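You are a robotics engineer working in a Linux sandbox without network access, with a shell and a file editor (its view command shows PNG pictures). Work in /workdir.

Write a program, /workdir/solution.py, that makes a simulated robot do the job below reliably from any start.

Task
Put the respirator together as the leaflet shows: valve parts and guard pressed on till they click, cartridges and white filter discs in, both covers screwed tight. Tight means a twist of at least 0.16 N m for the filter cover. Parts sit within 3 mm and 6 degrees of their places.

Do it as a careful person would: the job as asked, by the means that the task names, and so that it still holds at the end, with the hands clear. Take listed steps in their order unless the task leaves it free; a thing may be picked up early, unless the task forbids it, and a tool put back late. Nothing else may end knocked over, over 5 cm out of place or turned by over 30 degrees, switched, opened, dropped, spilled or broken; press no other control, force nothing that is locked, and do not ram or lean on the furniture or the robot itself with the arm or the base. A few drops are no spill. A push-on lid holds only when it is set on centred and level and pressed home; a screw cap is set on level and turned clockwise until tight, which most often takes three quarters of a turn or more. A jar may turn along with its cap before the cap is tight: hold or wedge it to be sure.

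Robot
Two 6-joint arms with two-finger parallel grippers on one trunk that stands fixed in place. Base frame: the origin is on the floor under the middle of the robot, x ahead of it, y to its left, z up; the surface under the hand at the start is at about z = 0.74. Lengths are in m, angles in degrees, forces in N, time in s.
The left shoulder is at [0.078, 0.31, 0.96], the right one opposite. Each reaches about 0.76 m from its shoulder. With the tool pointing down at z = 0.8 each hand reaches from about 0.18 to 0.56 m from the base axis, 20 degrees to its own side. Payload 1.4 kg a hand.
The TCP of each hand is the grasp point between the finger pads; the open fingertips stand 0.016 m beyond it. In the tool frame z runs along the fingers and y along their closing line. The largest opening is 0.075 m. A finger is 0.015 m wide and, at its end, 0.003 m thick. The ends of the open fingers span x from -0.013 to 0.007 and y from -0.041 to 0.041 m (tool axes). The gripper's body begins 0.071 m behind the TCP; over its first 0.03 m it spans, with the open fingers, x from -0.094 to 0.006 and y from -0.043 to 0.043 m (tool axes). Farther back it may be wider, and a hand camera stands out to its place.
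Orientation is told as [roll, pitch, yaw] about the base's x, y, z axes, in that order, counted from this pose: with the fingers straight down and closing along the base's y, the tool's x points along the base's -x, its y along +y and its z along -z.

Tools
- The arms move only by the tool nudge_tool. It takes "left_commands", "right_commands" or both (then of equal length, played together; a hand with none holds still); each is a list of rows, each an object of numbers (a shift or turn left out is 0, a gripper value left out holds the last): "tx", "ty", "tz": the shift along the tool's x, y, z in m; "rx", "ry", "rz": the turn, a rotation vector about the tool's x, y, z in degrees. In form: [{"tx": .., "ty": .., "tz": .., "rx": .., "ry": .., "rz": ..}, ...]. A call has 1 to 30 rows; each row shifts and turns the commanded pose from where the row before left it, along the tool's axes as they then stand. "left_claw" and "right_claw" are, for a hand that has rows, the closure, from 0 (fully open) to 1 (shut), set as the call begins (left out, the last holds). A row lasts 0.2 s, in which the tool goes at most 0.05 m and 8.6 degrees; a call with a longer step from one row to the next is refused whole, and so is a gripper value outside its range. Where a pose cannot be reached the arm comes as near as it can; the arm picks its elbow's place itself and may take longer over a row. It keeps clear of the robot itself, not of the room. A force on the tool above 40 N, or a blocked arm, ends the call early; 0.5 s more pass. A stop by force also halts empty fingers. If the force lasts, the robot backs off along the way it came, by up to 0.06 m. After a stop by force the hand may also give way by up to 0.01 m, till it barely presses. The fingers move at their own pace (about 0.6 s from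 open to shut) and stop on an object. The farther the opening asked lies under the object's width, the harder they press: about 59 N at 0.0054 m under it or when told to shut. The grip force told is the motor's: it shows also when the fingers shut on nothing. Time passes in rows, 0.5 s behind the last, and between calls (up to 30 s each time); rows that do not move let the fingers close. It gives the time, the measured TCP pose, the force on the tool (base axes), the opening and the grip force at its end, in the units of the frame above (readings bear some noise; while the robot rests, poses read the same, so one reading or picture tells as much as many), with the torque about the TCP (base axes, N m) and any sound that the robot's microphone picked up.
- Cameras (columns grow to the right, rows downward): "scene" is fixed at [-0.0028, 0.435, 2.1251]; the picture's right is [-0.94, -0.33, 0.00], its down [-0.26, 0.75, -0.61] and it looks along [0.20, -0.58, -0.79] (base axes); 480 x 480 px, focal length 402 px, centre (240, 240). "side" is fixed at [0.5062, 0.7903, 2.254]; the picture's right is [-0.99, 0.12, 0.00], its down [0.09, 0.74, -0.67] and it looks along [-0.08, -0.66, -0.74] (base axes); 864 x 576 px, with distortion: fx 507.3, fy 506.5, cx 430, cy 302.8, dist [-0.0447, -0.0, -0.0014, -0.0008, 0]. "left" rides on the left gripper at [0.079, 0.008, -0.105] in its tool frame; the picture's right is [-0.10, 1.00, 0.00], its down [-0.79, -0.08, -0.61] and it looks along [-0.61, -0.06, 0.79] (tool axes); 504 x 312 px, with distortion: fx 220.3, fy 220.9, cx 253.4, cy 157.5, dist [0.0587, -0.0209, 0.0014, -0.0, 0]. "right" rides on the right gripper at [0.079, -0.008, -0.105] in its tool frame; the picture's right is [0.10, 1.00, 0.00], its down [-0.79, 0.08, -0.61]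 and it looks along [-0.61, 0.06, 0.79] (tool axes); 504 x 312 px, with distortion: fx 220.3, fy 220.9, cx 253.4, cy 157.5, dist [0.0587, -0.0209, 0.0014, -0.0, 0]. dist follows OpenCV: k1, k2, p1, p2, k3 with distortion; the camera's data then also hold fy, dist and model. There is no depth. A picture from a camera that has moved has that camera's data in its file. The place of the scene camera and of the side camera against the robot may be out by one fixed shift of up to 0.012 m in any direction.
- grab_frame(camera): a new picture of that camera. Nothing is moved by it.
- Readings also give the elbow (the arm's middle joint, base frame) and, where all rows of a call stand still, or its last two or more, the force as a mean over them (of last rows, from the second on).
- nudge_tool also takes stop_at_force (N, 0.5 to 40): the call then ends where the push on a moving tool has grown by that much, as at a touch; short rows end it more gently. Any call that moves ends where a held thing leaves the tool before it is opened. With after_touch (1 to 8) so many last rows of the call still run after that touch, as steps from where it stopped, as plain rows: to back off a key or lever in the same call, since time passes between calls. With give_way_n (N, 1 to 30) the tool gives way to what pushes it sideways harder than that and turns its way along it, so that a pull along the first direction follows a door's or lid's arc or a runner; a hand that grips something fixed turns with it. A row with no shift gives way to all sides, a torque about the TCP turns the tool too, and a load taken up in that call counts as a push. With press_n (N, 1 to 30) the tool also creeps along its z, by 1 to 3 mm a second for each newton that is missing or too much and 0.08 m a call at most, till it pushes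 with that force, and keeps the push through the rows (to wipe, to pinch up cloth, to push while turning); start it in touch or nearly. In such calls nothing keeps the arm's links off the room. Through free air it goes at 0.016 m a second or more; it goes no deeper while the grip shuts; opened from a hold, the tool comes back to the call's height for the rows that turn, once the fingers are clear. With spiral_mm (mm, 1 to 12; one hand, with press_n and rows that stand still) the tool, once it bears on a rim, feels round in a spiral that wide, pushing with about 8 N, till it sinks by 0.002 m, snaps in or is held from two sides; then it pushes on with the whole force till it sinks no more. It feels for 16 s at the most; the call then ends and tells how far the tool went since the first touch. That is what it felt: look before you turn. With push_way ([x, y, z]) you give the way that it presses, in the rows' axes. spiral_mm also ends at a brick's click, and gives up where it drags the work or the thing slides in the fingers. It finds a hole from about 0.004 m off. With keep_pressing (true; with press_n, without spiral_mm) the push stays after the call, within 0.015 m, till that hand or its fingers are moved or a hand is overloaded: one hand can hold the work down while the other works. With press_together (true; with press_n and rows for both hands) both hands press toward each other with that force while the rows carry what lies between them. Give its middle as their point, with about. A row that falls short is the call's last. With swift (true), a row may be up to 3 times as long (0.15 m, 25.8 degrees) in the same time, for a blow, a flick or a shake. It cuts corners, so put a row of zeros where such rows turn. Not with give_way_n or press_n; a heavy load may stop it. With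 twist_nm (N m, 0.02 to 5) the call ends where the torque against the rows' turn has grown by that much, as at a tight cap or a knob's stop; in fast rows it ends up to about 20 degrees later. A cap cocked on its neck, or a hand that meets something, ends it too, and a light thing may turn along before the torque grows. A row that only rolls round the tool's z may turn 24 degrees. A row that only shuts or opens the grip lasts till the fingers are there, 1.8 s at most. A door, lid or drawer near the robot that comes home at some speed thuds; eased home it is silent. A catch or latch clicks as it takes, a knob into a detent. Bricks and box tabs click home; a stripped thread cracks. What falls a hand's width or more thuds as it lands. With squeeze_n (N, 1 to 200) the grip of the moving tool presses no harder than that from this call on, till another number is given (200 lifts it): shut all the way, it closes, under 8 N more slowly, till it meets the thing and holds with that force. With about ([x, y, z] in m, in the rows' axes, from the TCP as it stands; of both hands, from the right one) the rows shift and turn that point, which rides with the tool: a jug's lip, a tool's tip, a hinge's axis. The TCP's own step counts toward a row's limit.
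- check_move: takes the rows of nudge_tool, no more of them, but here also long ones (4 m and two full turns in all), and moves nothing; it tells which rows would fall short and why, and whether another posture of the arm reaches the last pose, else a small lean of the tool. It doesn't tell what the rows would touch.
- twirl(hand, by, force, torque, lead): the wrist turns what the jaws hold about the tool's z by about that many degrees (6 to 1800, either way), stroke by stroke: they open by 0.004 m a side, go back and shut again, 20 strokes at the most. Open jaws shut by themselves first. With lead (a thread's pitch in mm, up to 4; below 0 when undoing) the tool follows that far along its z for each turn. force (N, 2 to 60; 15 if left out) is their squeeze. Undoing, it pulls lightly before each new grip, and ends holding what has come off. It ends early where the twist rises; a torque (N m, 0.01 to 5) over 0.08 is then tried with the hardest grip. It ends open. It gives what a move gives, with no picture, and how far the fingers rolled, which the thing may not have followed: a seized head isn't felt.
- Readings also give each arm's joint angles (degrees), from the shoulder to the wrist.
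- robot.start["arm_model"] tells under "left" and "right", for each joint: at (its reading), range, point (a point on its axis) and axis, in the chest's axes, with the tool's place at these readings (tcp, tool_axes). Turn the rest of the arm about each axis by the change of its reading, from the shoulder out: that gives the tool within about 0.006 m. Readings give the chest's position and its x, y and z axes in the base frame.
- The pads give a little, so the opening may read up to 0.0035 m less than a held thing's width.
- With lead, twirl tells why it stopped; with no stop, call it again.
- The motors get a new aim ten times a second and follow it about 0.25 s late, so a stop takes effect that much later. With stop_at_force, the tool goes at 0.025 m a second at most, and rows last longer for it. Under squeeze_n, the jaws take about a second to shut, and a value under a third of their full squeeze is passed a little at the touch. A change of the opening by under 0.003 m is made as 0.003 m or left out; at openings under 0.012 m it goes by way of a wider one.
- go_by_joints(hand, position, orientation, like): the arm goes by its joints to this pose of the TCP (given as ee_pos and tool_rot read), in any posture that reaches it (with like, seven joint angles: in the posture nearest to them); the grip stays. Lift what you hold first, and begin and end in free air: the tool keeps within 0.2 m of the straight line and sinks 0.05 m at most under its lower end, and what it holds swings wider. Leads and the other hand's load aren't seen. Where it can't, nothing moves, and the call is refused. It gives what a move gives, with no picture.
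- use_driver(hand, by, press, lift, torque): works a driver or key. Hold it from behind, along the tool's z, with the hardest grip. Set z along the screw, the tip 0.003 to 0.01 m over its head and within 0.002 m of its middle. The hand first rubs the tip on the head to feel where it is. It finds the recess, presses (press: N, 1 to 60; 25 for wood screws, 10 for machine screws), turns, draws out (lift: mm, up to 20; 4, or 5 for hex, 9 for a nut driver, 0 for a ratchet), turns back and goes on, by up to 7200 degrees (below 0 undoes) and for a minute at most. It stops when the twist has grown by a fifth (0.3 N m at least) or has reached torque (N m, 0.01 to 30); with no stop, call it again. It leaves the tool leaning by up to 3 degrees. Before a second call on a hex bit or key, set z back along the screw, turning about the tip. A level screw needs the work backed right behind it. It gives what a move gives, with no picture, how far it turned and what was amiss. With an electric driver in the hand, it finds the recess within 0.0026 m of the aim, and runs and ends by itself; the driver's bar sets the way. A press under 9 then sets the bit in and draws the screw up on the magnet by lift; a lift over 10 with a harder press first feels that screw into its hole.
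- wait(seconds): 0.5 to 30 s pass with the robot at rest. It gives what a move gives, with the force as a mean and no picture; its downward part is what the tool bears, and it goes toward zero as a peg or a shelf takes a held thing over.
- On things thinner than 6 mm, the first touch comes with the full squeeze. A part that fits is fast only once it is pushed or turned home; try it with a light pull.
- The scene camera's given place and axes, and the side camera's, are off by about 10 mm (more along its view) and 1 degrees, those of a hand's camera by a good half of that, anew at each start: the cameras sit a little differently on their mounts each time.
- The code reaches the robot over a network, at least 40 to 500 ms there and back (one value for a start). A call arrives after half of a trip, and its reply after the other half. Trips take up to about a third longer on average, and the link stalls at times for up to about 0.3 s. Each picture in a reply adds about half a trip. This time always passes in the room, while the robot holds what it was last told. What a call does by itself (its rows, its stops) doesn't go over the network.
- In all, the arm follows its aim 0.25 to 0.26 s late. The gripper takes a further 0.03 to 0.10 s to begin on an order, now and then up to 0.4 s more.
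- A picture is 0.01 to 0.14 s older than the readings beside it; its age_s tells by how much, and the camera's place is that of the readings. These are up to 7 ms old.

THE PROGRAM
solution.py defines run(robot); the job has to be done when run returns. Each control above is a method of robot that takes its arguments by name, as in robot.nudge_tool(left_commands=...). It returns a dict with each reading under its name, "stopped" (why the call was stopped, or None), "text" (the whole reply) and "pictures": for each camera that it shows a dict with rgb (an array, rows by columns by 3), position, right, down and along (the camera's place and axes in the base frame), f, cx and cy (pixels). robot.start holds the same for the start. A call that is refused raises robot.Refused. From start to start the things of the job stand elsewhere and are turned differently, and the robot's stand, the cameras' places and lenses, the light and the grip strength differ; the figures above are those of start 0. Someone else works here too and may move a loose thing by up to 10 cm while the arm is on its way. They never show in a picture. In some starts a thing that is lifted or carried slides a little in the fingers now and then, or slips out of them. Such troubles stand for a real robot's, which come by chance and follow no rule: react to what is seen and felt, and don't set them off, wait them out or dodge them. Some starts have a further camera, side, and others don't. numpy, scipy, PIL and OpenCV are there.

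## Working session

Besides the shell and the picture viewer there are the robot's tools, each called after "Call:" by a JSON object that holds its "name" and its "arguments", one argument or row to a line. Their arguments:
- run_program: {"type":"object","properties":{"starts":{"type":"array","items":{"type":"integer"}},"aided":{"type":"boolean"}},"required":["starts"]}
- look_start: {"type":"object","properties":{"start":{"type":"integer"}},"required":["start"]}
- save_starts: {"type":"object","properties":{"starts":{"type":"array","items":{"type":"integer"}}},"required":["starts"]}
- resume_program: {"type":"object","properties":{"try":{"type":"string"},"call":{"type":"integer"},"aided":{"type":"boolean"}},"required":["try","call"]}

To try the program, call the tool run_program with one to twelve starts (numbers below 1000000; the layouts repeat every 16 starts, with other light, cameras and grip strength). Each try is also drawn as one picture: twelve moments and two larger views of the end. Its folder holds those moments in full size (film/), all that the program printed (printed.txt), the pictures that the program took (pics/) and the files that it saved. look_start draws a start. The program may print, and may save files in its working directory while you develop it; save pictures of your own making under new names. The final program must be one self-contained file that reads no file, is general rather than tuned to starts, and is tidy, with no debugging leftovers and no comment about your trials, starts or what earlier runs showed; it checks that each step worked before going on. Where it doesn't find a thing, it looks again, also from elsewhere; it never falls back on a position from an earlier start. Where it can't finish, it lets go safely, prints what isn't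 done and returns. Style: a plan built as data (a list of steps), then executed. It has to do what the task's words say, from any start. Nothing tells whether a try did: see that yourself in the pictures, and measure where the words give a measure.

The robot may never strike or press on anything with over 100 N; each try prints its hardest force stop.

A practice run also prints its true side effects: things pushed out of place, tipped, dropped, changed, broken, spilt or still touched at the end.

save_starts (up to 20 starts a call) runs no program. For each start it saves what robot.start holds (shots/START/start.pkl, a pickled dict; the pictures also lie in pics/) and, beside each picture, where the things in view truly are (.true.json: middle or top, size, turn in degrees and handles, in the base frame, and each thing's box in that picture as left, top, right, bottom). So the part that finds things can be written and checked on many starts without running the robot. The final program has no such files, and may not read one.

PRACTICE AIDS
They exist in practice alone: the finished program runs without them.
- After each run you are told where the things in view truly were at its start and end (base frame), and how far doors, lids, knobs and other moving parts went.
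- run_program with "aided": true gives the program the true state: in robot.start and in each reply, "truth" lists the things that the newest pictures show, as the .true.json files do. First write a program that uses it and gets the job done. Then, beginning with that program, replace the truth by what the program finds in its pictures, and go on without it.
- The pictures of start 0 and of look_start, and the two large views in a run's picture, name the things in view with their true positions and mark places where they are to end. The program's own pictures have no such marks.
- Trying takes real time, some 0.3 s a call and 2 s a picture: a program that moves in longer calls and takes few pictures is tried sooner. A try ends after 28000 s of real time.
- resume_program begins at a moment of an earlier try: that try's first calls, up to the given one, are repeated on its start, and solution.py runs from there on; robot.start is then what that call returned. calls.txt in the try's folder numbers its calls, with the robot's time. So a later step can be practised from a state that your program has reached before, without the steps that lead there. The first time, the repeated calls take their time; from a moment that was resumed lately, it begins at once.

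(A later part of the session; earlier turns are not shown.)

```bash
cd /workdir; cat src/i_job.py; cat dev/hooks.py
```

```text
# ---------------------------------------------------------------- handling the parts

CREEP = doubt(0.4, 0.4)                         # how a held part may shift between two looks
SLIDE = doubt((1, 1, 0.15), (0.2, 0.2, 1))      # how the facepiece may slide when it is touched
PRESS_FORCES = (9, 14, 19, 24, 28, 32, 35, 38)
CLICKING = ("seat", "orange", "guard", "blue")
# Where to try a part that does not go in: so many mm outward from the arm, and to the left.
TRIALS = ((0, 0), (0, 0), (-1.1, 0), (1.1, 0), (0, 1.3), (0, -1.3), (-1.6, 1.5), (-1.6, -1.5), (1.6, 1.5), (1.6, -1.5))
THREAD, PITCH = 720 * DEG, 3 * MM
TIGHT_TWIST = 0.3                               # N m, well over the 0.16 asked for
TIGHT_HEIGHT = 69.5                             # mm, of the foot of a cover that is screwed home


def has_lost(arm):
    return arm.held and arm.tool.opening < 0.3 * HANDLING[arm.held.kind].width * MM


def watch(scene, arm, *parts):
    """Looks how the held part sits, and whether these others are still about where they were thought to be."""
    if has_lost(arm):
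        raise Trouble(f"the {NAMES[arm.held.kind]} has slipped out")
    if arm.held:
        arm.held.loosen(CREEP)
    shown = scene.look(arm)
    for part in parts + (arm.held,):
        found = scene.view.found.get(part)
        if found is None or shown[part] is None or shown[part] and found.mean() > 0.66:
            continue
        before, held = scene.belief.snapshot(), part is arm.held
        (part if held else part.parent or part).loosen(doubt(3, 5) if held else doubt((4, 4, 0.3), (0.3, 0.3, 5)))
        if not scene.view.measure(part, least=0.72 if held else 0.58, count=1.15 * found.sum()):
            scene.belief.restore(before)
            if held and not shown[part]:
                continue
            if found.mean() < 0.4 and not shown[part]:
                raise Trouble(f"the {NAMES[part.kind]} has moved")
        part.missed = 0


def take_aim(scene, arm, thing, aim, point, within):
    """Looks and turns the wrist by turns, until the shoulder alone would swing a point of the hand to the aim."""
    for _ in range(4):
        watch(scene, arm, thing)
        if arm.line_up(aim(), point, within):
            return


def come_round(scene, grip):
    """From just above a part, comes down round it and grips it. Fingers that land on it go up and try anew."""
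    arm, part, how = grip.arm, grip.part, grip.how
    clear = how.top - how.low
    for _ in range(3):
        arm.trim(grip_pose(grip, clear + 5), TIP, 1.5 * MM, 3 * MM, tries=4)
        take_aim(scene, arm, part, lambda: grip_pose(grip, clear - 1), TIP, min(how.gap / 4, 1.2) * MM)
        arm.sink(grip_pose(grip, clear - 2), TIP)
        for up in np.linspace(clear - 2, 0, int((clear - 2) / 8) + 2)[1:]:
            if arm.trim(grip_pose(grip, up), TIP, MM, (3 if up else 1.2) * MM, tries=3 if up else 5)[2] < -4 * MM:
                break
        watch(scene, arm, part)
        if norm(arm.miss(grip_pose(grip), TIP)) < 3.5 * MM:
            arm.send(still=9, opening=0, squeeze_n=how.squeeze)
            if not 0.35 * how.width < arm.tool.opening / MM < how.width + 4:
                break
            return
    part.missed += 1
    raise Trouble("the fingers do not get round the " + NAMES[part.kind])


def take(scene, grip):
    """Goes to a part, grips it and lifts it."""
    arm, part, how = grip.arm, grip.part, grip.how
    scene.park(scene.arms[OTHER[arm.hand]])
    arm.release = min((how.width + 2 * how.gap) * MM, FULL_OPENING)
    part.fumbled.append((arm.hand, grip.heading, grip.lean))
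    arm.travel(grip_pose(grip), opening=arm.release)
    watch(scene, arm, part)
    for up, pace in ((35, 1), (8, 0.3)):
        arm.line(short_of(grip, up), pace=pace)
        watch(scene, arm, part)
    come_round(scene, grip)
    part.hand_to(arm.tool)
    part.loosen(doubt((0.7, 1.5, 0.7), 3 if how.width < 35 else 1))
    arm.held, part.site, part.fumbled = part, None, []
    watch(scene, arm)
    arm.rise(arm.tool.pose.t[2] + 0.055, pace=0.4)
    watch(scene, arm)


def let_go(scene, arm, opening, onto):
    arm.relax()
    part, arm.held, arm.release = arm.held, None, opening
    part.hand_to(onto)
    arm.send(still=5, opening=opening)


def put_down(scene, arm, pose, z=HOVER_Z):
    """Sets the held part down on the board, with the hand at this pose."""
    part, inward = arm.held, np.r_[arm.pivot - pose.t[:2], 0] / arm.distance(pose.t)
    pose = max((pose.shifted(inward * way * MM) for way in range(0, 21, 4)),
               key=lambda each: min(arm.slack(each.shifted(12 * MM * UP)), 1))
    arm.travel(pose, z, pace=0.6)
    watch(scene, arm)
    arm.line(pose.shifted(12 * MM * UP), pace=0.5)
    watch(scene, arm)
    for up in (5, 0, -3):
        arm.trim(pose.shifted(up * MM * UP), TIP, 1.5 * MM, tries=3)
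    let_go(scene, arm, arm.release, None)
    part.loosen(doubt(3, 12 if abs(part.pose.R[2, 2]) < 0.99 else 4))
    scene.level(part, BOARD_Z)
    arm.rise()
    watch(scene, arm, part)


def unload(scene, arm, taker):
    """Frees a hand: the facepiece goes back to its place, another part to where 'taker' reaches it."""
    if arm.held is scene.face:
        put_down(scene, arm, scene.face_stood @ scene.face.local.inv(), arm.tool.pose.t[2])
    else:
        put_down(scene, arm, holding(arm, arm.held.local, *choose_rest(scene, arm, taker)))


def free_hands(scene):
    """Puts down what a hand still holds, after looking for what has moved."""
    for arm in scene.arms.values():
        if arm.held:
            if arm.held is not scene.face:
                scene.survey([part for part in scene.belief.parts if part.parent is None])
            unload(scene, arm, arm)


def make_handy(scene, sites, limit):
    """Moves the facepiece to where the arms reach these sites with ease."""
    for _ in range(3):
        shift = choose_shift(scene, sites, limit)
        if not shift:
            return
        grip, goal = shift
        scene.face_stood = scene.face.pose
        take(scene, grip)
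        put_down(scene, grip.arm, goal @ scene.face.local.inv(), grip.arm.tool.pose.t[2])


def place_on(scene, part, site):
    """How far a part is off the axis of a site, and the height of its foot, in mm."""
    off = (part.against(scene.face)[0].t - SITES[site]) / MM
    return norm(off[:2]), off[2]


def lower_in(scene, arm, site):
    """Brings the held part over a site and lowers it until it rests there."""
    part, face = arm.held, scene.face
    how = HANDLING[part.kind]
    near, inside = min(how.above, how.entry + 5), max(how.entry - 3, how.seated - 1)
    landing = (how.entry + how.seated) / 2

    def at(z, aside=(0, 0)):
        point = face.pose(SITES[site] + UP * z * MM)
        return holding(arm, part.local, point + rot(UP * arm.bearing(point)) @ [*aside, 0] * MM)

    def descend(start, end, aside=(0, 0)):
        for z in np.linspace(start, end, int(np.ceil((start - end) / 5)) + 1)[1:]:
            miss = arm.trim(at(z, aside), part.local.t, 0.7 * MM, (2 if z > how.seated else 1) * MM, tries=3)
            watch(scene, arm, face)
            if miss[2] < -3 * MM:
                return

    def short(up):
        return arm.over(at(landing), part.local.t, at(how.above + up)(part.local.t))

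    def tilt():
        """By how many mm one side of the part will land before the other, if only shoulder and wrist move."""
        landed = arm.over(arm.tool.pose, part.local.t, at(landing)(part.local.t)) @ part.local
        return norm(landed.R[:2, 2]) * 2 * RADIUS[part.kind] / MM

    arm.travel(at(how.above))
    watch(scene, arm, face)
    for up, pace in ((20, 1), (6, 0.25)):
        arm.line(short(up), pace=pace)
        watch(scene, arm, face)
    for last in (False, False, True):
        for _ in range(3):
            if tilt() > 1:
                arm.turn_joints(arm.tool.joints_for(short(6))[0] - arm.tool.q, part.local.t)
                watch(scene, arm, face)
        if part.missed > 2:
            raise Trouble(f"the {NAMES[part.kind]} has slipped")
        if how.above > near:
            arm.trim(at(how.above + 1), part.local.t, over=2.5 * MM)
            watch(scene, arm, face)
            descend(how.above, near + 4)
        if last or tilt() < 2.2:
            break
        arm.trim(at(how.above + 6), part.local.t, 2 * MM, 3 * MM, tries=3)
    for aside in TRIALS:
        arm.trim(at(near, aside), part.local.t, 2 * MM, 2.5 * MM, tries=4)
        take_aim(scene, arm, face, lambda: at(how.entry, aside), part.local.t, 0.45 * MM)
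        arm.sink(at(inside), part.local.t)
        watch(scene, arm, face)
        if part.kind == "white":
            return
        if place_on(scene, part, site)[1] < how.entry - 1:
            descend(max(inside, how.seated), how.seated)
        for command in [arm.pushing(arm.tool.q, part.local.t, -force * UP) for force in (3, 5)]:
            arm.send_exactly(command)
        face.loosen(0.4 * SLIDE)
        watch(scene, arm, face)
        if place_on(scene, part, site)[1] < how.seated + how.leeway:
            return
        arm.relax()
    raise Trouble(f"the {NAMES[part.kind]} does not go into its place")


def press_home(scene, arm, site):
    """Pushes harder and harder until it clicks. The push slants toward the facepiece's middle, lest it tip."""
    part, clicks = arm.held, scene.clicks
    if HANDLING[part.kind].squeeze < 20:
        arm.send(still=5, opening=0, squeeze_n=20)
    q, start = arm.tool.q, arm.tool.pose.t
    way = -UP - 0.2 * scene.face.pose.R @ SITES[site] / norm(SITES[site]) * (site in CUPS)
    force = 5
    for more in PRESS_FORCES:
        stop = arm.send([arm.pushing(q, part.local.t, way * each) for each in np.linspace(force, more, 4)[1:]],
                        still=3, may_stop=True)
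        force = more * (not stop)
        if stop or scene.clicks > clicks or norm(arm.tool.pose.t - start) > 0.025:
            break
    if force:
        arm.send([arm.pushing(q, part.local.t, way * each) for each in np.linspace(force, 0, 6)[1:]], still=2, may_stop=True)
    scene.face.loosen(3 * SLIDE)
    if scene.clicks == clicks:
        raise Trouble(f"the {NAMES[part.kind]} did not click")


def sweep(arm, start, centre, angle, push=0, step=STROKE_STEP, **options):
    """Turns the hand from a pose about the upright through a point, pushing down with so many N."""
    q, lag, commands = arm.tool.q, 0, []
    for part in np.linspace(0, angle, int(np.ceil(abs(angle) / step - 0.01)) + 1)[1:]:
        turn = rot(UP * part)
        before, q = q, arm.tool.joints_for(Pose(centre + turn @ (start.t - centre), turn @ start.R))[0]
        lag = np.clip(lag + 2 * (q - before), -JOINT_LAG, JOINT_LAG)
        commands.append(arm.pushing(q + lag, TIP, -push * UP))
    return arm.send(commands, still=2, pace=1.12, **options)


def catch_thread(scene, arm, site):
    """An easy grip lets the cover settle level; after a first little turn it stays on."""
    cover = arm.held
    arm.send(still=4, opening=0, squeeze_n=TURNING.squeeze)
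    cover.loosen(doubt(0.7, 2))
    watch(scene, arm, scene.face)
    cover.turned = 44 * DEG
    sweep(arm, arm.tool.pose, cover.pose.t, -cover.turned, push=4, step=4 * DEG)
    scene.face.loosen(doubt((2, 2, 0.15), (0.2, 0.2, 3)))


def disown(part, why):
    """Takes it that a part only lies loose on the facepiece."""
    part.hand_to(None)
    part.loosen(doubt(4, 6))
    part.site = None
    raise Trouble(f"the {NAMES[part.kind]} {why}")


def leave_on(scene, arm, site):
    """Lets go of the part at a site and checks that it sits there."""
    part, face = arm.held, scene.face
    how = HANDLING[part.kind]
    let_go(scene, arm, min((how.width + 10) * MM, FULL_OPENING), face)
    seated = Pose(SITES[site] + UP * how.seated * MM, turn_onto(part.local.R[:, 2], UP) @ part.local.R)
    part.restart(seated, doubt((3, 3, 0.4) if part.kind == "white" else (0.6, 0.6, 3), 2), face)
    face.loosen(SLIDE)
    part.site, part.missed = site, 0
    watch(scene, arm, face)
    arm.rise()
    watch(scene, arm, face)
    off, height = place_on(scene, part, site)
    if part.kind in CLICKING:
        part.restart(seated, doubt(0, 0), face)
    elif part.kind == "cover" and off < 4 and height < how.seated + 6:
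        part.restart(seated, doubt((0.2, 0.2, 1), 0.2), face)
    elif part.missed > 1 or off > 2.4 or height > how.seated + how.leeway:
        disown(part, "does not sit in its place")
    else:
        part.restart(Pose([*part.local.t[:2], seated.t[2]]), doubt(0, 0), face)
    part.firm = part.kind != "cover"


def fit(scene, step):
    """Fits one part of a kind, or at least brings it nearer to that."""
    free = [site for site in step.sites if all(part.kind != step.kind for part in scene.fitted(site))]
    free_hands(scene)
    scene.survey([part for part in scene.parts if not part.site and (part.seen or part.kind in (step.kind, "facepiece"))])
    scene.settle()
    make_handy(scene, step.sites, 0.5 if any(part.kind == "white" and part.site for part in scene.parts) else 0.468)
    grip = choose_grip(scene, [part for part in scene.parts if part.kind == step.kind and not part.site], free)
    take(scene, grip)
    arm, part, how = grip.arm, grip.part, grip.how
    axis = part.local.R[:, 2]
    handy = part.missed < 3 and abs(axis[1]) < 0.2 and -3 < np.arctan2(-axis[0], -axis[2]) / DEG < how.steepest + 5
    sites = [site for site in free if handy and serves(scene, arm, part.local, how, site) > 0]
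    if not sites:
        places = np.array([scene.face.pose(SITES[site]) for site in free])
        return unload(scene, arm, min(scene.arms.values(), key=lambda each: each.distance(places).min()))
    site = min(sites, key=lambda site: arm.distance(scene.face.pose(SITES[site])))
    scene.park(scene.arms[OTHER[arm.hand]])
    lower_in(scene, arm, site)
    if step.finish:
        step.finish(scene, arm, site)
    leave_on(scene, arm, site)


def leave_fork(scene, holder):
    """Draws a hand that lies low and flat back before it rises."""
    pose = holder.tool.pose
    if pose.R[2, 2] > -0.75 and pose.t[2] < HOVER_Z - 0.03 and not holder.held:
        back = -pose.R[:, 2] * [1, 1, 0]
        holder.send([Pose(0.05 * back / norm(back) + 0.015 * UP) @ holder.command], pace=0.3, may_stop=True)


def set_fork(scene, holder, fork, cover):
    """Slides a hand's open fingers round a cover from the side, without gripping it."""
    holder.release = FULL_OPENING
    holder.travel(fork_pose(scene, *fork, 60), opening=FULL_OPENING)
    for back, pace in ((60, 0.7), (30, 0.4), (12, 0.2), (0, 0.2)):
        holder.line(fork_pose(scene, *fork, back), pace=pace)
        if back:
            watch(scene, holder, cover)
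        holder.line_up(fork_pose(scene, *fork, back), TIP, 0.8 * MM, holder.tool.pose.R[:, 1:2].T)
    if norm(holder.miss(fork_pose(scene, *fork), TIP)) > 12 * MM:
        raise Trouble("the fork does not get round the cover")


def steady(holder):
    """Closes the fork lightly, so that the facepiece does not rock, and its white discs hop, when the other
< truncated lines 336-390 >
...ene.covers if not cover.tight]
    if not any(plan[0] for plan in plans):
        make_handy(scene, CUPS, 0.44)
        raise Trouble("the facepiece had to be moved for the hands to get at the cover")
    strokes, cover = min((plan for plan in plans if plan[0]), key=lambda plan: plan[0].score)
    arm, holder, other = strokes.arm, strokes.holder, next(each for each in scene.covers if each is not cover)
    scene.park(holder)
    arm.release = FULL_OPENING
    arm.travel(at_site(scene, cover.site, TURNING_Z, strokes.first, strokes.lean), opening=FULL_OPENING)
    watch(scene, arm, cover, other)
    set_fork(scene, holder, strokes.fork, other)
    steady(holder)
    stops = 0
    while stops < 2:
        if cover.turned > THREAD + 400 * DEG:
            cover.turned = THREAD
            if place_on(scene, cover, cover.site)[1] > TIGHT_HEIGHT + 4:
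                disown(cover, "has not caught its thread")
            raise Trouble("the cover does not come tight")
        angle, stopped = stroke(scene, strokes, cover, other)
        if not stopped and angle < 15 * DEG:
            raise Trouble("the hand does not turn")
        stops = stopped and stopped + stops * (angle < 25 * DEG)
    watch(scene, arm, cover)
    if place_on(scene, cover, cover.site)[1] > TIGHT_HEIGHT + 3.5:
        for _ in range(int(cover.turned / (strokes.first - strokes.last)) + 2):
            stroke(scene, strokes, cover, other, undo=True)
        disown(cover, "was cocked")
    cover.restart(Pose(SITES[cover.site] + UP * TIGHT_HEIGHT * MM), doubt((0.2, 0.2, 0.7), 0.2), scene.face)
    cover.tight = True
    arm.rise()
    holder.send(still=4, opening=FULL_OPENING)
    scene.level(scene.face, BOARD_Z)
    leave_fork(scene, holder)
    scene.park(holder)


def recover(scene):
    """Brings both hands into free air, holding only what they still have."""
    scene.face.loosen(3 * SLIDE)
    for arm in sorted(scene.arms.values(), key=lambda arm: arm.tool.pose.R[2, 2]):
        if has_lost(arm):
            arm.held.hand_to(None)
            arm.held.seen, arm.held = 0, None
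        if not arm.held and arm.tool.pose.t[2] < HOVER_Z - 0.012:
            arm.send(still=5, opening=arm.release, may_stop=True)
        leave_fork(scene, arm)
        arm.rise()


# ---------------------------------------------------------------- the job

def find(scene, step):
    scene.board, scene.ground = find_furniture(scene.survey([scene.face], least=2 * len(LOOKOUTS)))
    scene.survey(scene.parts)


def done(scene, step):
    if step.skill is find:
        return scene.board is not None
    fitted = [part for part in scene.parts if part.kind == step.kind and part.site]
    return sum(part.tight or step.skill is fit for part in fitted) >= step.count


Step = namedtuple("Step", "text skill kind sites count finish", defaults=(None,) * 4)
PLAN = [
    Step("find the facepiece and the parts", find),
    Step("press the valve seat into the small port", fit, "seat", PORT, 1, press_home),
    Step("press the orange disc onto the seat's pin", fit, "orange", PORT, 1, press_home),
    Step("press the guard on", fit, "guard", PORT, 1, press_home),
    Step("press a blue disc onto the pin in one cup", fit, "blue", CUPS, 1, press_home),
    Step("press a blue disc onto the pin in the other cup", fit, "blue", CUPS, 2, press_home),
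    Step("put one cartridge in", fit, "cartridge", CUPS, 1),
    Step("put the other cartridge in", fit, "cartridge", CUPS, 2),
    Step("lay a white disc on one cartridge", fit, "white", CUPS, 1),
    Step("lay a white disc on the other cartridge", fit, "white", CUPS, 2),
    Step("set one cover on", fit, "cover", CUPS, 1, catch_thread),
    Step("set the other cover on", fit, "cover", CUPS, 2, catch_thread),
    Step("screw one cover tight", tighten, "cover", CUPS, 1),
    Step("screw the other cover tight", tighten, "cover", CUPS, 2),
]
TRIES = 10


def attempt(scene, text, skill, *arguments):
    try:
        skill(scene, *arguments)
    except (Trouble, scene.robot.Refused) as trouble:
        print(f"{text}: {trouble}")
        return False
    return True


def run(robot):
    scene, tries = Scene(robot), dict.fromkeys(PLAN, 0)
    while True:
        step = next((step for step in PLAN if not done(scene, step)), None)
        if step is None or tries[step] == TRIES:
            break
        tries[step] += 1
        if not attempt(scene, step.text, step.skill, step):
            any(attempt(scene, "get clear", recover) for _ in range(3))
    for arm in scene.arms.values():
        for _ in range(3):
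            if arm.held:
                attempt(scene, "put down what is in hand", unload, arm, arm)
        attempt(scene, "draw back", Scene.park, arm)
    left = [step.text for step in PLAN if not done(scene, step)]
    if scene.pops:
        left.append("keep the valve parts clicked in (one was heard to pop)")
    print("Not done: " + "; ".join(left) if left else "The respirator is put together.")
import pickle,os,time,traceback,sys
np.set_printoptions(precision=1,suppress=True,linewidth=220)
KIND={'respirator facepiece':'facepiece','valve seat':'seat','orange valve disc':'orange','valve guard':'guard','blue valve disc':'blue','filter cartridge':'cartridge','white filter disc':'white','filter cover':'cover'}
LOG=open('log.txt','w')
def note(*a): print(*a,file=LOG,flush=True)
class Spy:
    def __init__(s,robot): s.robot=robot; s.start=robot.start; s.Refused=robot.Refused; s.n=0; s.seen=[]; s.log=[('start',{},s.slim(robot.start))]; s.eat(robot.start)
    def slim(s,r):
        r=dict(r)
        if r.get('pictures'): r['pictures']={c:{**p,'rgb':cv2.imencode('.png',p['rgb'][...,::-1])[1].tobytes()} for c,p in r['pictures'].items()}
        return r
    def eat(s,r):
        if r.get('truth'): s.seen=r['truth']
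    def __getattr__(s,name):
        f=getattr(s.robot,name)
        def g(**kw):
            try: r=f(**kw)
            except s.Refused as e: s.log.append((name,kw,{'refused':str(e)})); note('   REFUSED',name,e); raise
            s.n+=1; s.eat(r); s.log.append((name,kw,s.slim(r)))
            extra={k:v for k,v in r.items() if k not in('pictures','truth','text','taken','stops so far','time','chest position','chest axes') and not k.startswith(('left_','right_')) and 'joints allow' not in k and v is not None}
            if extra and name!='check_move': note('   #%d'%s.n,name,extra)
            return r
        return g
    def save(s): pickle.dump(s.log,open('log.pkl','wb'))
def overlay(v,name,sc=2):
    im=cv2.resize(np.clip(255*(v.rgb/255)**0.75*(1-0.15*v.blind[...,None]),0,255).astype(np.uint8),None,fx=sc,fy=sc,interpolation=cv2.INTER_CUBIC)
    for p in v.belief.parts:
        pose=p.against(v.camera)[0]; X,n,s=v.outline(p,pose)
        if len(X):
            for u in v.project(pose(X)): cv2.circle(im,tuple(np.round((u+.5)*sc-.5).astype(int)),0,(255,0,0),-1)
    cv2.imwrite(name+'.jpg',im[::-1,::-1,::-1])
def truth_of(sc,part):
    c=[t for t in sc.robot.seen if KIND.get(t['name'])==part.kind]
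    return min(c,key=lambda t:norm(t['centre']-part.middle)) if c else None
def f1(v): return '('+' '.join('%.1f'%x for x in v)+')'
def f0(v): return '('+' '.join('%.0f'%x for x in v)+')'
def yaw(R): return np.degrees(np.arctan2(R[1,0],R[0,0]))
def tilt(R): return np.degrees(np.arccos(min(1,R[2,2])))
def describe(sc,part):
    f=sc.face; t=truth_of(sc,part); tf=truth_of(sc,f); s=part.kind[:4]; rel=part.against(f)[0]
    site=min(SITES.values(),key=lambda x:norm(x[:2]-rel.t[:2]))
    if part is not f and norm(site[:2]-rel.t[:2])<0.015:
        s+=' on'+f1((rel.t-site)*1000)+' t%.1f'%tilt(rel.R)
        if t and tf: s+=' true'+f1((rot(-UP*tf['yaw']*DEG)@(np.array(t['centre'])-tf['centre'])+[0,0,0.039-HEIGHT[part.kind]/2]-site)*1000)+' t%d'%t['tilt']+(' y%d'%((t['yaw']-tf['yaw'])%360) if part.kind=='cover' else '')
    else:
        s+=f0(part.middle*1000)+' t%.0f'%tilt(part.pose.R)+(' y%.0f'%yaw(part.pose.R) if part is f else '')
        if t: s+=' err'+f0((part.middle-t['centre'])*1000)+' t%d'%t['tilt']+(' y%d'%t['yaw'] if part is f else '')
    return s
SHARES={}
_measure=View.measure
def measure_(v,part,*a,**k):
    r=_measure(v,part,*a,**k)
    if not a: SHARES.setdefault(part,[]).append('-' if r is None else '%d%s'%(100*v.found[part].mean(),'' if r else '!'))
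    return r
View.measure=measure_
_watch=watch
def watch(sc,arm,*parts,**k):
    SHARES.clear(); fr=sys._getframe(2); bad=True
    try: r=_watch(sc,arm,*parts,**k); bad=False; return r
    finally:
        note('#%d %s:%d %s'%(sc.robot.n,fr.f_code.co_name,fr.f_lineno,arm.hand[0]),' | '.join(describe(sc,p)+' s'+','.join(SHARES.get(p,[])) for p in parts+tuple(q for q in sc.parts if q not in parts and (q is arm.held or q.site and not q.firm))),'F'+f0(sc.reply.get(arm.hand+'_mean force',arm.reading('ft_force'))),'w%.1f'%(1000*arm.tool.opening))
        if bad: overlay(sc.view,'v%04d'%sc.robot.n)
_look=Scene.look
def look_(sc,arm,search=False):
    r=_look(sc,arm,search)
    if search: note('#%d search %s'%(sc.robot.n,arm.hand[0]),' '.join('%s%d/%d'%(p.kind[:2],p.seen,p.missed) for p in sc.parts if not p.site))
    return r
Scene.look=look_
def traced(name,say=lambda *a,**k:''):
    f=globals()[name]
    def g(*a,**k):
        sc=next((x for x in a if isinstance(x,Scene)),None) or a[0].scene
        note('>> #%d %s'%(sc.robot.n,name),say(*a,**k),'t=%.0f real=%.0f'%(sc.reply['time'],time.time()-T0))
        if name in('fit','tighten'): STATES[sc.robot.n]=dump_state(sc)
        try: return f(*a,**k)
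        except Trouble as e: note('!! #%d %s: %s'%(sc.robot.n,name,e)); raise
    globals()[name]=g; return f,g
T0=time.time(); STATES={}; RESUME=None
def dump_state(sc):
    F=sc.belief.frames; ix=lambda x:None if x is None else F.index(x)
    fr=[{k:(('@',v.t.copy(),v.R.copy()) if isinstance(v,Pose) else v) for k,v in vars(f).items() if k not in('belief','parent','camera','slot')} for f in F]
    return dict(cov=sc.belief.cov.copy(),fr=fr,par=[ix(f.parent) for f in F],held={h:ix(a.held) for h,a in sc.arms.items()},ground=sc.ground,cmd={h:(a.command.t,a.command.R,a.command_known) for h,a in sc.arms.items()})
def load_state(sc,d):
    F=sc.belief.frames; sc.belief.cov=d['cov']; sc.ground=d['ground']; sc.board=Pose()
    for f,v,p in zip(F,d['fr'],d['par']):
        vars(f).update({k:Pose(x[1],x[2]) if isinstance(x,tuple) else x for k,x in v.items()}); f.parent=None if p is None else F[p]
    for h,a in sc.arms.items():
        a.held=None if d['held'][h] is None else F[d['held'][h]]; a.command=Pose(*d['cmd'][h][:2]); a.command_known=d['cmd'][h][2]
        note('resumed',h,'joints off',(inverse(h,read_pose(sc.reply,h))[0]-a.tool.q)/DEG)
swap=dict([traced('take',lambda sc,g:'%s %s lean %d turn %d cost %.1f'%(g.arm.hand,g.part.kind,g.lean,(g.heading-g.arm.bearing(g.part.pose.t))/DEG,g.cost)),
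  traced('put_down',lambda sc,a,p,*z:f0(p.t*1000)),traced('lower_in',lambda sc,a,s:s+' in hand'+f1(a.held.local.t*1000)+f0(a.held.local.R[:,2]*57.3)),traced('press_home'),traced('catch_thread'),traced('set_fork'),traced('stroke',lambda sc,s,c,o,**k:'%s lean %d %d deg, turned %d fork %d'%(s.arm.hand,s.lean,(s.first-s.last)/DEG+.5,c.turned/DEG,s.fork[2])),traced('recover'),traced('find'),
  traced('fit',lambda sc,s:s.text),traced('tighten')])
PLAN=[s._replace(skill=swap.get(s.skill,s.skill),finish=swap.get(s.finish,s.finish)) for s in PLAN]
_trim=Arm.trim
def trim_(arm,pose,point,*a,**k):
    n=arm.scene.robot.n; m0=arm.miss(pose,point); m=_trim(arm,pose,point,*a,**k); b=rot(-UP*arm.bearing(pose.t)); note('     trim',f1(b@m0*1000),'->',f1(b@m*1000),arm.scene.robot.n-n); return m
Arm.trim=trim_
def wrap_(name):
    f=getattr(Arm,name)
    def g(arm,pose,point,*a,**k):
        n=arm.scene.robot.n; m0=arm.miss(pose,point); r=f(arm,pose,point,*a,**k); b=rot(-UP*arm.bearing(pose.t))
        if arm.scene.robot.n>n: note('     '+name,f1(b@m0*1000),'->',f1(b@arm.miss(pose,point)*1000),arm.scene.robot.n-n)
        return r
    setattr(Arm,name,g)
wrap_('line_up'); wrap_('sink')
_send=Arm.send
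def send_(arm,*a,**k):
    p=arm.tool.pose
    try: return _send(arm,*a,**k)
    finally:
        who=sys._getframe(1).f_code.co_name; sc=arm.scene; who=sys._getframe(2).f_code.co_name if who=='send2_' else who
        if who in('steady','press_home','sweep','come_round','catch_thread'):
            t=truth_of(sc,sc.face); note('     #%d %s'%(sc.robot.n,who),'F'+f1(sc.reply.get(arm.hand+'_mean force',arm.reading('ft_force'))),'Tz %.2f'%arm.reading('torque')[2],'moved'+f1((arm.tool.pose.t-p.t)*1000),'yaw %.0f'%yaw(arm.tool.pose.R@p.R.T),'w%.1f'%(1000*arm.tool.opening),'g%.0f'%arm.reading('grip_force'))
Arm.send=send_
_exact=Arm.send_exactly
def exact_(arm,*a,**k):
    p=arm.tool.pose
    try: return _exact(arm,*a,**k)
    finally:
        who=sys._getframe(1).f_code.co_name; sc=arm.scene
        if who in('relax','lower_in'): note('     #%d %s'%(sc.robot.n,who),'F'+f1(arm.reading('ft_force')),'Tz %.2f'%arm.reading('torque')[2],'moved'+f1((arm.tool.pose.t-p.t)*1000),'yaw %.0f'%yaw(arm.tool.pose.R@p.R.T))
Arm.send_exactly=exact_
OPS=[]; DEPTH=[0]; SC=[]
def ident(x):
    sc=SC[0]
    if isinstance(x,Part): return ('@part',sc.parts.index(x))
    if isinstance(x,Tool): return ('@tool',x.hand)
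    if isinstance(x,Arm): return ('@arm',x.hand)
    if isinstance(x,Belief): return ('@belief',0)
    if isinstance(x,Scene): return ('@scene',0)
    if isinstance(x,Pose): return ('@pose',x.t.copy(),x.R.copy())
    return x
def recorded(owner,name):
    f=getattr(owner,name) if owner else globals()[name]
    def g(*a,**k):
        if SC and not DEPTH[0]:
            sc=SC[0]; fr=sys._getframe(1)
            OPS.append((name,len(sc.robot.log),[ident(x) for x in a],k,[(p.site,p.seen,p.firm) for p in sc.parts],{h:ident(x.held) for h,x in sc.arms.items()},fr.f_code.co_name,fr.f_lineno))
        DEPTH[0]+=1
        try: return f(*a,**k)
        finally: DEPTH[0]-=1
    if owner: setattr(owner,name,g)
    else: globals()[name]=g
for o,n in ((Frame,'loosen'),(Frame,'hand_to'),(Frame,'restart'),(Scene,'look'),(Scene,'level'),(Scene,'settle'),(Belief,'observe'),(None,'watch')): recorded(o,n)
_tloosen=Tool.loosen
_init=Scene.__init__
def init_(sc,robot):
    _init(sc,robot)
    if RESUME:
        import base64,zlib; load_state(sc,pickle.loads(zlib.decompress(base64.b85decode(RESUME))))
    STATES['first']=dump_state(sc); SC.append(sc)
Scene.__init__=init_
MAX_TROUBLES=6; TROUBLES=[]
_attempt=attempt
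def attempt(sc,text,*a):
    ok=_attempt(sc,text,*a)
    if not ok: TROUBLES.append(text)
    if len(TROUBLES)>MAX_TROUBLES: raise KeyboardInterrupt
    return ok
_run=run
def run(robot):
    spy=Spy(robot)
    try: _run(spy)
    except KeyboardInterrupt: note("!! ABORTED"); print("ABORTED")
    except Exception: note(traceback.format_exc()); raise
    finally: note('END real=%.0f calls=%d'%(time.time()-T0,spy.n)); spy.save(); pickle.dump((OPS,SC[0].ground),open('ops.pkl','wb')); pickle.dump(STATES,open('states.pkl','wb'))
```

```bash
cd /workdir; sed -n 328,395p src/i_job.py; cat dev/t69.py; cat dev/t67.py; cat dev/t71.py; cat dev/t72.py
```

```text
            watch(scene, holder, cover)
        holder.line_up(fork_pose(scene, *fork, back), TIP, 0.8 * MM, holder.tool.pose.R[:, 1:2].T)
    if norm(holder.miss(fork_pose(scene, *fork), TIP)) > 12 * MM:
        raise Trouble("the fork does not get round the cover")


def steady(holder):
    """Closes the fork lightly, so that the facepiece does not rock, and its white discs hop, when the other
    hand lets go."""
    holder.send(still=5, opening=0, squeeze_n=2, may_stop=True)
    if holder.tool.opening < 58 * MM:
        raise Trouble("the fork has lost the cover")


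def stroke(scene, strokes, cover, other, undo=False):
    """Grips a cover, turns it, lets go and rises. Returns the angle, and how often the twist ended it."""
    arm, holder, face = strokes.arm, strokes.holder, scene.face
    first, last = (strokes.last, strokes.first) if undo else (strokes.first, strokes.last)
    grip = Grip(0, arm, cover, None, TURNING, first, strokes.lean)
    ready = grip_pose(grip, TURNING.top - TURNING.low + 9)
    back = rotvec(arm.tool.pose.R @ ready.R.T)[2]
    if abs(back) > 10 * DEG:
        turn, centre = rot(UP * back), ready(TIP)
        sweep(arm, Pose(centre + turn @ (ready.t - centre), turn @ ready.R), centre, -back, step=8 * DEG)
    arm.line(short_of(grip, 9), pace=0.4)
    watch(scene, arm, cover)
    come_round(scene, grip)
    hard = undo or cover.turned + first - last > THREAD - 20 * DEG
    if hard:
        arm.send(still=4, opening=0, squeeze_n=30)
        holder.send(still=3, opening=FULL_OPENING)      # a closed fork would undo the other cover
        if holder.miss(fork_pose(scene, *strokes.fork), TIP) @ holder.tool.pose.R[:, 2] > 4 * MM:
            holder.line(fork_pose(scene, *strokes.fork), pace=0.2)
    start, gripped, forked = arm.tool.pose, cover.against(arm.tool)[0], other.against(holder.tool)[0]
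    angle, stops, turn, step = 0, 0, last - first, STROKE_STEP
    while stops < 2 and abs(turn) > 15 * DEG:
        stop = sweep(arm, arm.tool.pose, arm.tool.pose(gripped.t), turn, 4, step, may_stop=True,
                     **{} if undo else {"twist_nm": TIGHT_TWIST})
        arm.relax()
        angle = -rotvec(arm.tool.pose.R @ start.R.T)[2]
        if "torque" not in str(stop):
            stops = 0
            break
        stops, turn, step = stops + 1, max(last - first + angle, -30 * DEG), 2 * DEG
    cover.turned += angle
    cover.loosen(doubt((0, 0, abs(angle) / (2 * np.pi) * PITCH / MM), 0))
    face.loosen(doubt((8, 8, 0.5), (0.5, 0.5, 6)))
    scene.belief.observe(cover, arm.tool, gripped, np.eye(6)[:2] / MM)
    scene.belief.observe(other, holder.tool, forked, np.eye(6)[1:2] / (4 * MM))
    if hard:
        steady(holder)
    arm.send(still=4, opening=FULL_OPENING)
    clear = arm.tool.pose
    for up in (8, 16, 25):
        arm.trim(clear.shifted(UP * up * MM), TIP, 2 * MM, 4 * MM, tries=2)
    return angle, stops


def tighten(scene, step):
    """Screws a cover on, stroke by stroke, while the other hand keeps the facepiece from turning along."""
    free_hands(scene)
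    scene.survey([scene.face] + scene.covers)
    plans = [(choose_strokes(scene, cover.site), cover) for cover in scene.covers if not cover.tight]
    if not any(plan[0] for plan in plans):
        make_handy(scene, CUPS, 0.44)
        raise Trouble("the facepiece had to be moved for the hands to get at the cover")
    strokes, cover = min((plan for plan in plans if plan[0]), key=lambda plan: plan[0].score)
    arm, holder, other = strokes.arm, strokes.holder, next(each for each in scene.covers if each is not cover)
from t68 import *
def rows_of(d,R=27.9,z=96.7):
    v=view_of(d); P=plane(d,z); eye=P.inv().t; A=np.arctan2(-eye[1],-eye[0])+np.arange(-80,81,2)*DEG; r=np.arange(20,33,0.1)
    ways=np.c_[np.cos(A),np.sin(A),0*A]; px=v.project(P(ways[:,None]*r[:,None]*MM)); im=gaussian_filter1d(sample(v.rgb,px,cv2.INTER_CUBIC),3,axis=1)
    red,green=im[...,0],im[...,1]; k=np.gradient(red,axis=1)[:,12:-15].argmin(1)+12; i=np.arange(len(A))
    inner=im[i,k-12]; outer=im[i,k+12]
    ok=v.open_at(px).all(1)&(inner[:,0]>0.8*inner[:,1])&(outer[:,1]<0.6*inner[:,1])
    return ways[ok,:2],r[k[ok]]-R,eye
def solve(rows,vals,prior=3.):
    w=np.ones(len(vals))
    for _ in range(6):
        x=np.linalg.solve((rows.T*w)@rows+np.eye(2)*0.1,(rows.T*w)@vals); e=vals-rows@x; w=1/(1+(e/0.3)**2)
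    return x,e
if __name__=='__main__':
  E={}
  for run in sys.argv[1:]:
    D=pickle.load(open(f'/tmp/cov_{run}.pkl','rb')); line=[]
    for d in D:
        rows,vals,eye=rows_of(d)
        if len(vals)<12: continue
        t=true_white(D,d['site'],d['n']-(0 if d['who'] in('lower_in','descend','catch_thread','leave_on') else 40),d['n']+60)
        if np.isnan(t).any(): continue
        x,e=solve(rows,vals); u=-eye[:2]/norm(eye[:2]); ang=np.degrees(np.arctan2(norm(eye[:2]),eye[2]))
        E.setdefault((d['who'],int(ang//10*10)),[]).append([(x-t)@u,(x-t)@[-u[1],u[0]],len(vals),np.median(abs(e))]); line.append((x-t)@u)
    print(run,len(line),'along bias %.2f sd %.2f'%(np.mean(line),np.std(line)))
  for k in sorted(E):
    e=np.array(E[k])
    if len(e)>4: print(k,len(e),'along %.2f+-%.2f across %.2f+-%.2f n %d res %.2f'%(e[:,0].mean(),e[:,0].std(),e[:,1].mean(),e[:,1].std(),e[:,2].mean(),e[:,3].mean()))
"""t67.py runs: caches the views that show a cover on the facepiece"""
from replay import *
for run in sys.argv[1:]:
    out=[]; ls=[l.split() for l in open(f'/workdir/runs/{run}/log.txt') if l.startswith('>> ')]
    since=int(next(l[1] for l in ls if ' '.join(l[2:6])=='fit set one cover')[1:])
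    def each(sc,who,arm,parts,bad):
        for c in sc.parts:
            if c.kind!='cover': continue
            rel=c.against(sc.face)[0]; site=min(CUPS,key=lambda s:norm(SITES[s][:2]-rel.t[:2]))
            if rel.t[2]<0.08 and rel.t[2]>0.06 and np.mean(sc.view.found.get(c,0))>0.65 and who!='set_fork':
                cam=sc.view.camera; cc=c.against(cam)[0]; fc=sc.face.against(cam)[0]
                out.append(dict(n=sc.robot.n,who=who,site=site,held=c is arm.held,hand=arm.hand,rel=(cc.t,cc.R),face=(fc.t,fc.R),z=rel.t[2],rgb=sc.view.rgb.astype(np.uint8),blind=sc.view.blind,focal=sc.view.focal,centre=sc.view.centre,dist=sc.view.dist,truth=sc.robot.seen))
    replay(run,10**9,each,None,since); pickle.dump(out,open(f'/tmp/cov_{run}.pkl','wb')); print(run,len(out),flush=True)
"""t71.py runs: caches views of bare whites on their cartridges with the face's pose"""
from replay import *
for run in sys.argv[1:]:
    out=[]; ls=[l.split() for l in open(f'/workdir/runs/{run}/log.txt') if l.startswith('>> ')]
    since=int(next(l[1] for l in ls if ' '.join(l[2:6])=='fit lay a white')[1:]); end=int(next((l[1] for l in ls if ' '.join(l[2:6])=='fit set the other'))[1:])
    def each(sc,who,arm,parts,bad):
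        for c in sc.parts:
            if c.kind=='white' and c.site and not any(v.site==c.site for v in sc.covers) and np.mean(sc.view.found.get(sc.face,0))>0.6:
                fc=sc.face.against(sc.view.camera)[0]; tr=true_rel(sc,c)
                if tr is not None: out.append(dict(n=sc.robot.n,who=who,site=c.site,hand=arm.hand,held=arm.held and arm.held.kind,face=(fc.t,fc.R),rgb=sc.view.rgb.astype(np.uint8),blind=sc.view.blind,focal=sc.view.focal,centre=sc.view.centre,dist=sc.view.dist,truth=sc.robot.seen,tr=tr))
    replay(run,end,each,None,since); pickle.dump(out,open(f'/tmp/whi_{run}.pkl','wb')); print(run,len(out),flush=True)
from t38 import *
ims=[]
for run in ('047_start57','047_start50','047_start62','047_start60'):
    D=[d for d in pickle.load(open(f'/tmp/whi_{run}.pkl','rb')) if d['who']=='leave_on']; seen=set(); sel=[]
    for d in D:
        v=view_of(d); F=Pose(*d['face']); c=v.project(F(np.r_[d['tr'][:2],0.095])[None])[0]; dist=norm(F(np.r_[d['tr'][:2],0.095]))
        if 60<c[0]<440 and 40<c[1]<270 and len(sel)<4: sel.append((d,v,F,c,dist))
    for d,v,F,c,dist in sel:
        h=0.05*220/dist; g=np.linspace(-h,h,320); px=np.dstack(np.meshgrid(c[0]-g,c[1]-g)); im=np.clip(sample(v.rgb,px,cv2.INTER_CUBIC),0,255).astype(np.uint8)[...,::-1].copy()
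        for z,col in ((96.7,(0,0,255)),(92.6,(255,0,0))):
            a=np.arange(0,360,8)*DEG; X=np.c_[d['tr'][0]+.0282*np.cos(a),d['tr'][1]+.0282*np.sin(a),0*a+z*MM]
            for u in (c-v.project(F(X)))/h*160+160: cv2.circle(im,tuple(np.round(u).astype(int)),1,col,-1)
        cv2.putText(im,'%s %d'%(run[-2:],d['n']),(2,14),0,0.5,(0,255,255)); ims.append(im)
while len(ims)%4: ims.append(0*ims[0])
cv2.imwrite('/tmp/a.jpg',np.vstack([np.hstack(ims[i:i+4]) for i in range(0,len(ims),4)]))
```

```bash
cd /workdir/dev; cat wh3.py; export OMP_NUM_THREADS=1; python3 wh3.py $(cd ../runs; ls -d 047_* 046_* ) 2>&1 | cut -c1-220
```

```text
"""wh3.py runs : true offsets of the whites (mm) at the phases of a try"""
import pickle,sys,re,numpy as np
for d in sys.argv[1:]:
    L=pickle.load(open(f'/workdir/runs/{d}/log.pkl','rb')); n=0; now={}; hist={}
    for name,kw,r in L[1:]:
        n+='refused' not in r
        T=r.get('truth') or []; f=[t for t in T if 'facep' in t['name']]
        if f and name=='grab_frame' and f[0]['tilt']<2:
            f=f[0]; a=np.radians(f['yaw']); R=np.array([[np.cos(a),np.sin(a)],[-np.sin(a),np.cos(a)]])
            for t in T:
                if 'white filter' in t['name'] and abs(t['centre'][2]-f['centre'][2]-0.056)<0.003:
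                    p=R@(np.array(t['centre'][:2])-f['centre'][:2])*1000; k=int(p[0]<0); hist.setdefault(k,[]).append((n,p-[48*(1-2*k),10.3]))
    marks=[(int(m[1]),m[2]) for m in re.finditer(r'^>> #(\d+) (fit set one cover|fit set the other cover|tighten)',open(f'/workdir/runs/{d}/log.txt').read(),re.M)]+[(10**6,'end')]
    out=[]
    for k in sorted(hist):
        s=[]
        for m,_ in marks:
            h=[p for n,p in hist[k] if n<=m][-2:]
            s.append('%.1f'%np.linalg.norm(np.mean(h,0)) if h else '-')
        out.append(' '.join(s))
    print(d,' | '.join(out))
046_start46 - 2.5 1.6 3.5 3.4 5.5 5.5 | - 1.3 1.3 2.1 3.4 5.1 5.1
047_start50 1.2 0.8 0.8 0.8 1.2 1.0 | 1.7 1.8 1.8 2.5 2.2 2.3
047_start53 
047_start56 0.2 0.2 2.9 2.7 2.8 | 1.3 0.9 3.7 3.5 2.7
047_start57 0.2 0.8 1.8 2.7 2.7 | 0.1 0.1 0.1 0.1 1.0
047_start58 0.9 1.2 0.3 1.3 0.7 | 2.0 3.2 2.3 2.8 3.2
047_start59 2.2 2.0 1.7 1.3 2.6 | 1.1 0.7 0.3 0.3 0.7
047_start60 1.7 1.7 1.7 0.4 1.3 3.8 4.0 2.2 2.0 2.3 | 0.2 0.2 0.2 1.1 0.6 1.2 0.8 1.0 1.2 1.0
047_start61 0.4 0.4 1.2 0.3 0.5 | 1.8 2.0 0.8 1.3 1.1
047_start62 1.6 1.2 1.2 1.6 1.9 | 0.8 1.2 0.7 0.6 0.2
047_start63 0.5 0.8 1.1 0.4 0.6 | 0.5 0.5 1.2 0.7 0.8
```

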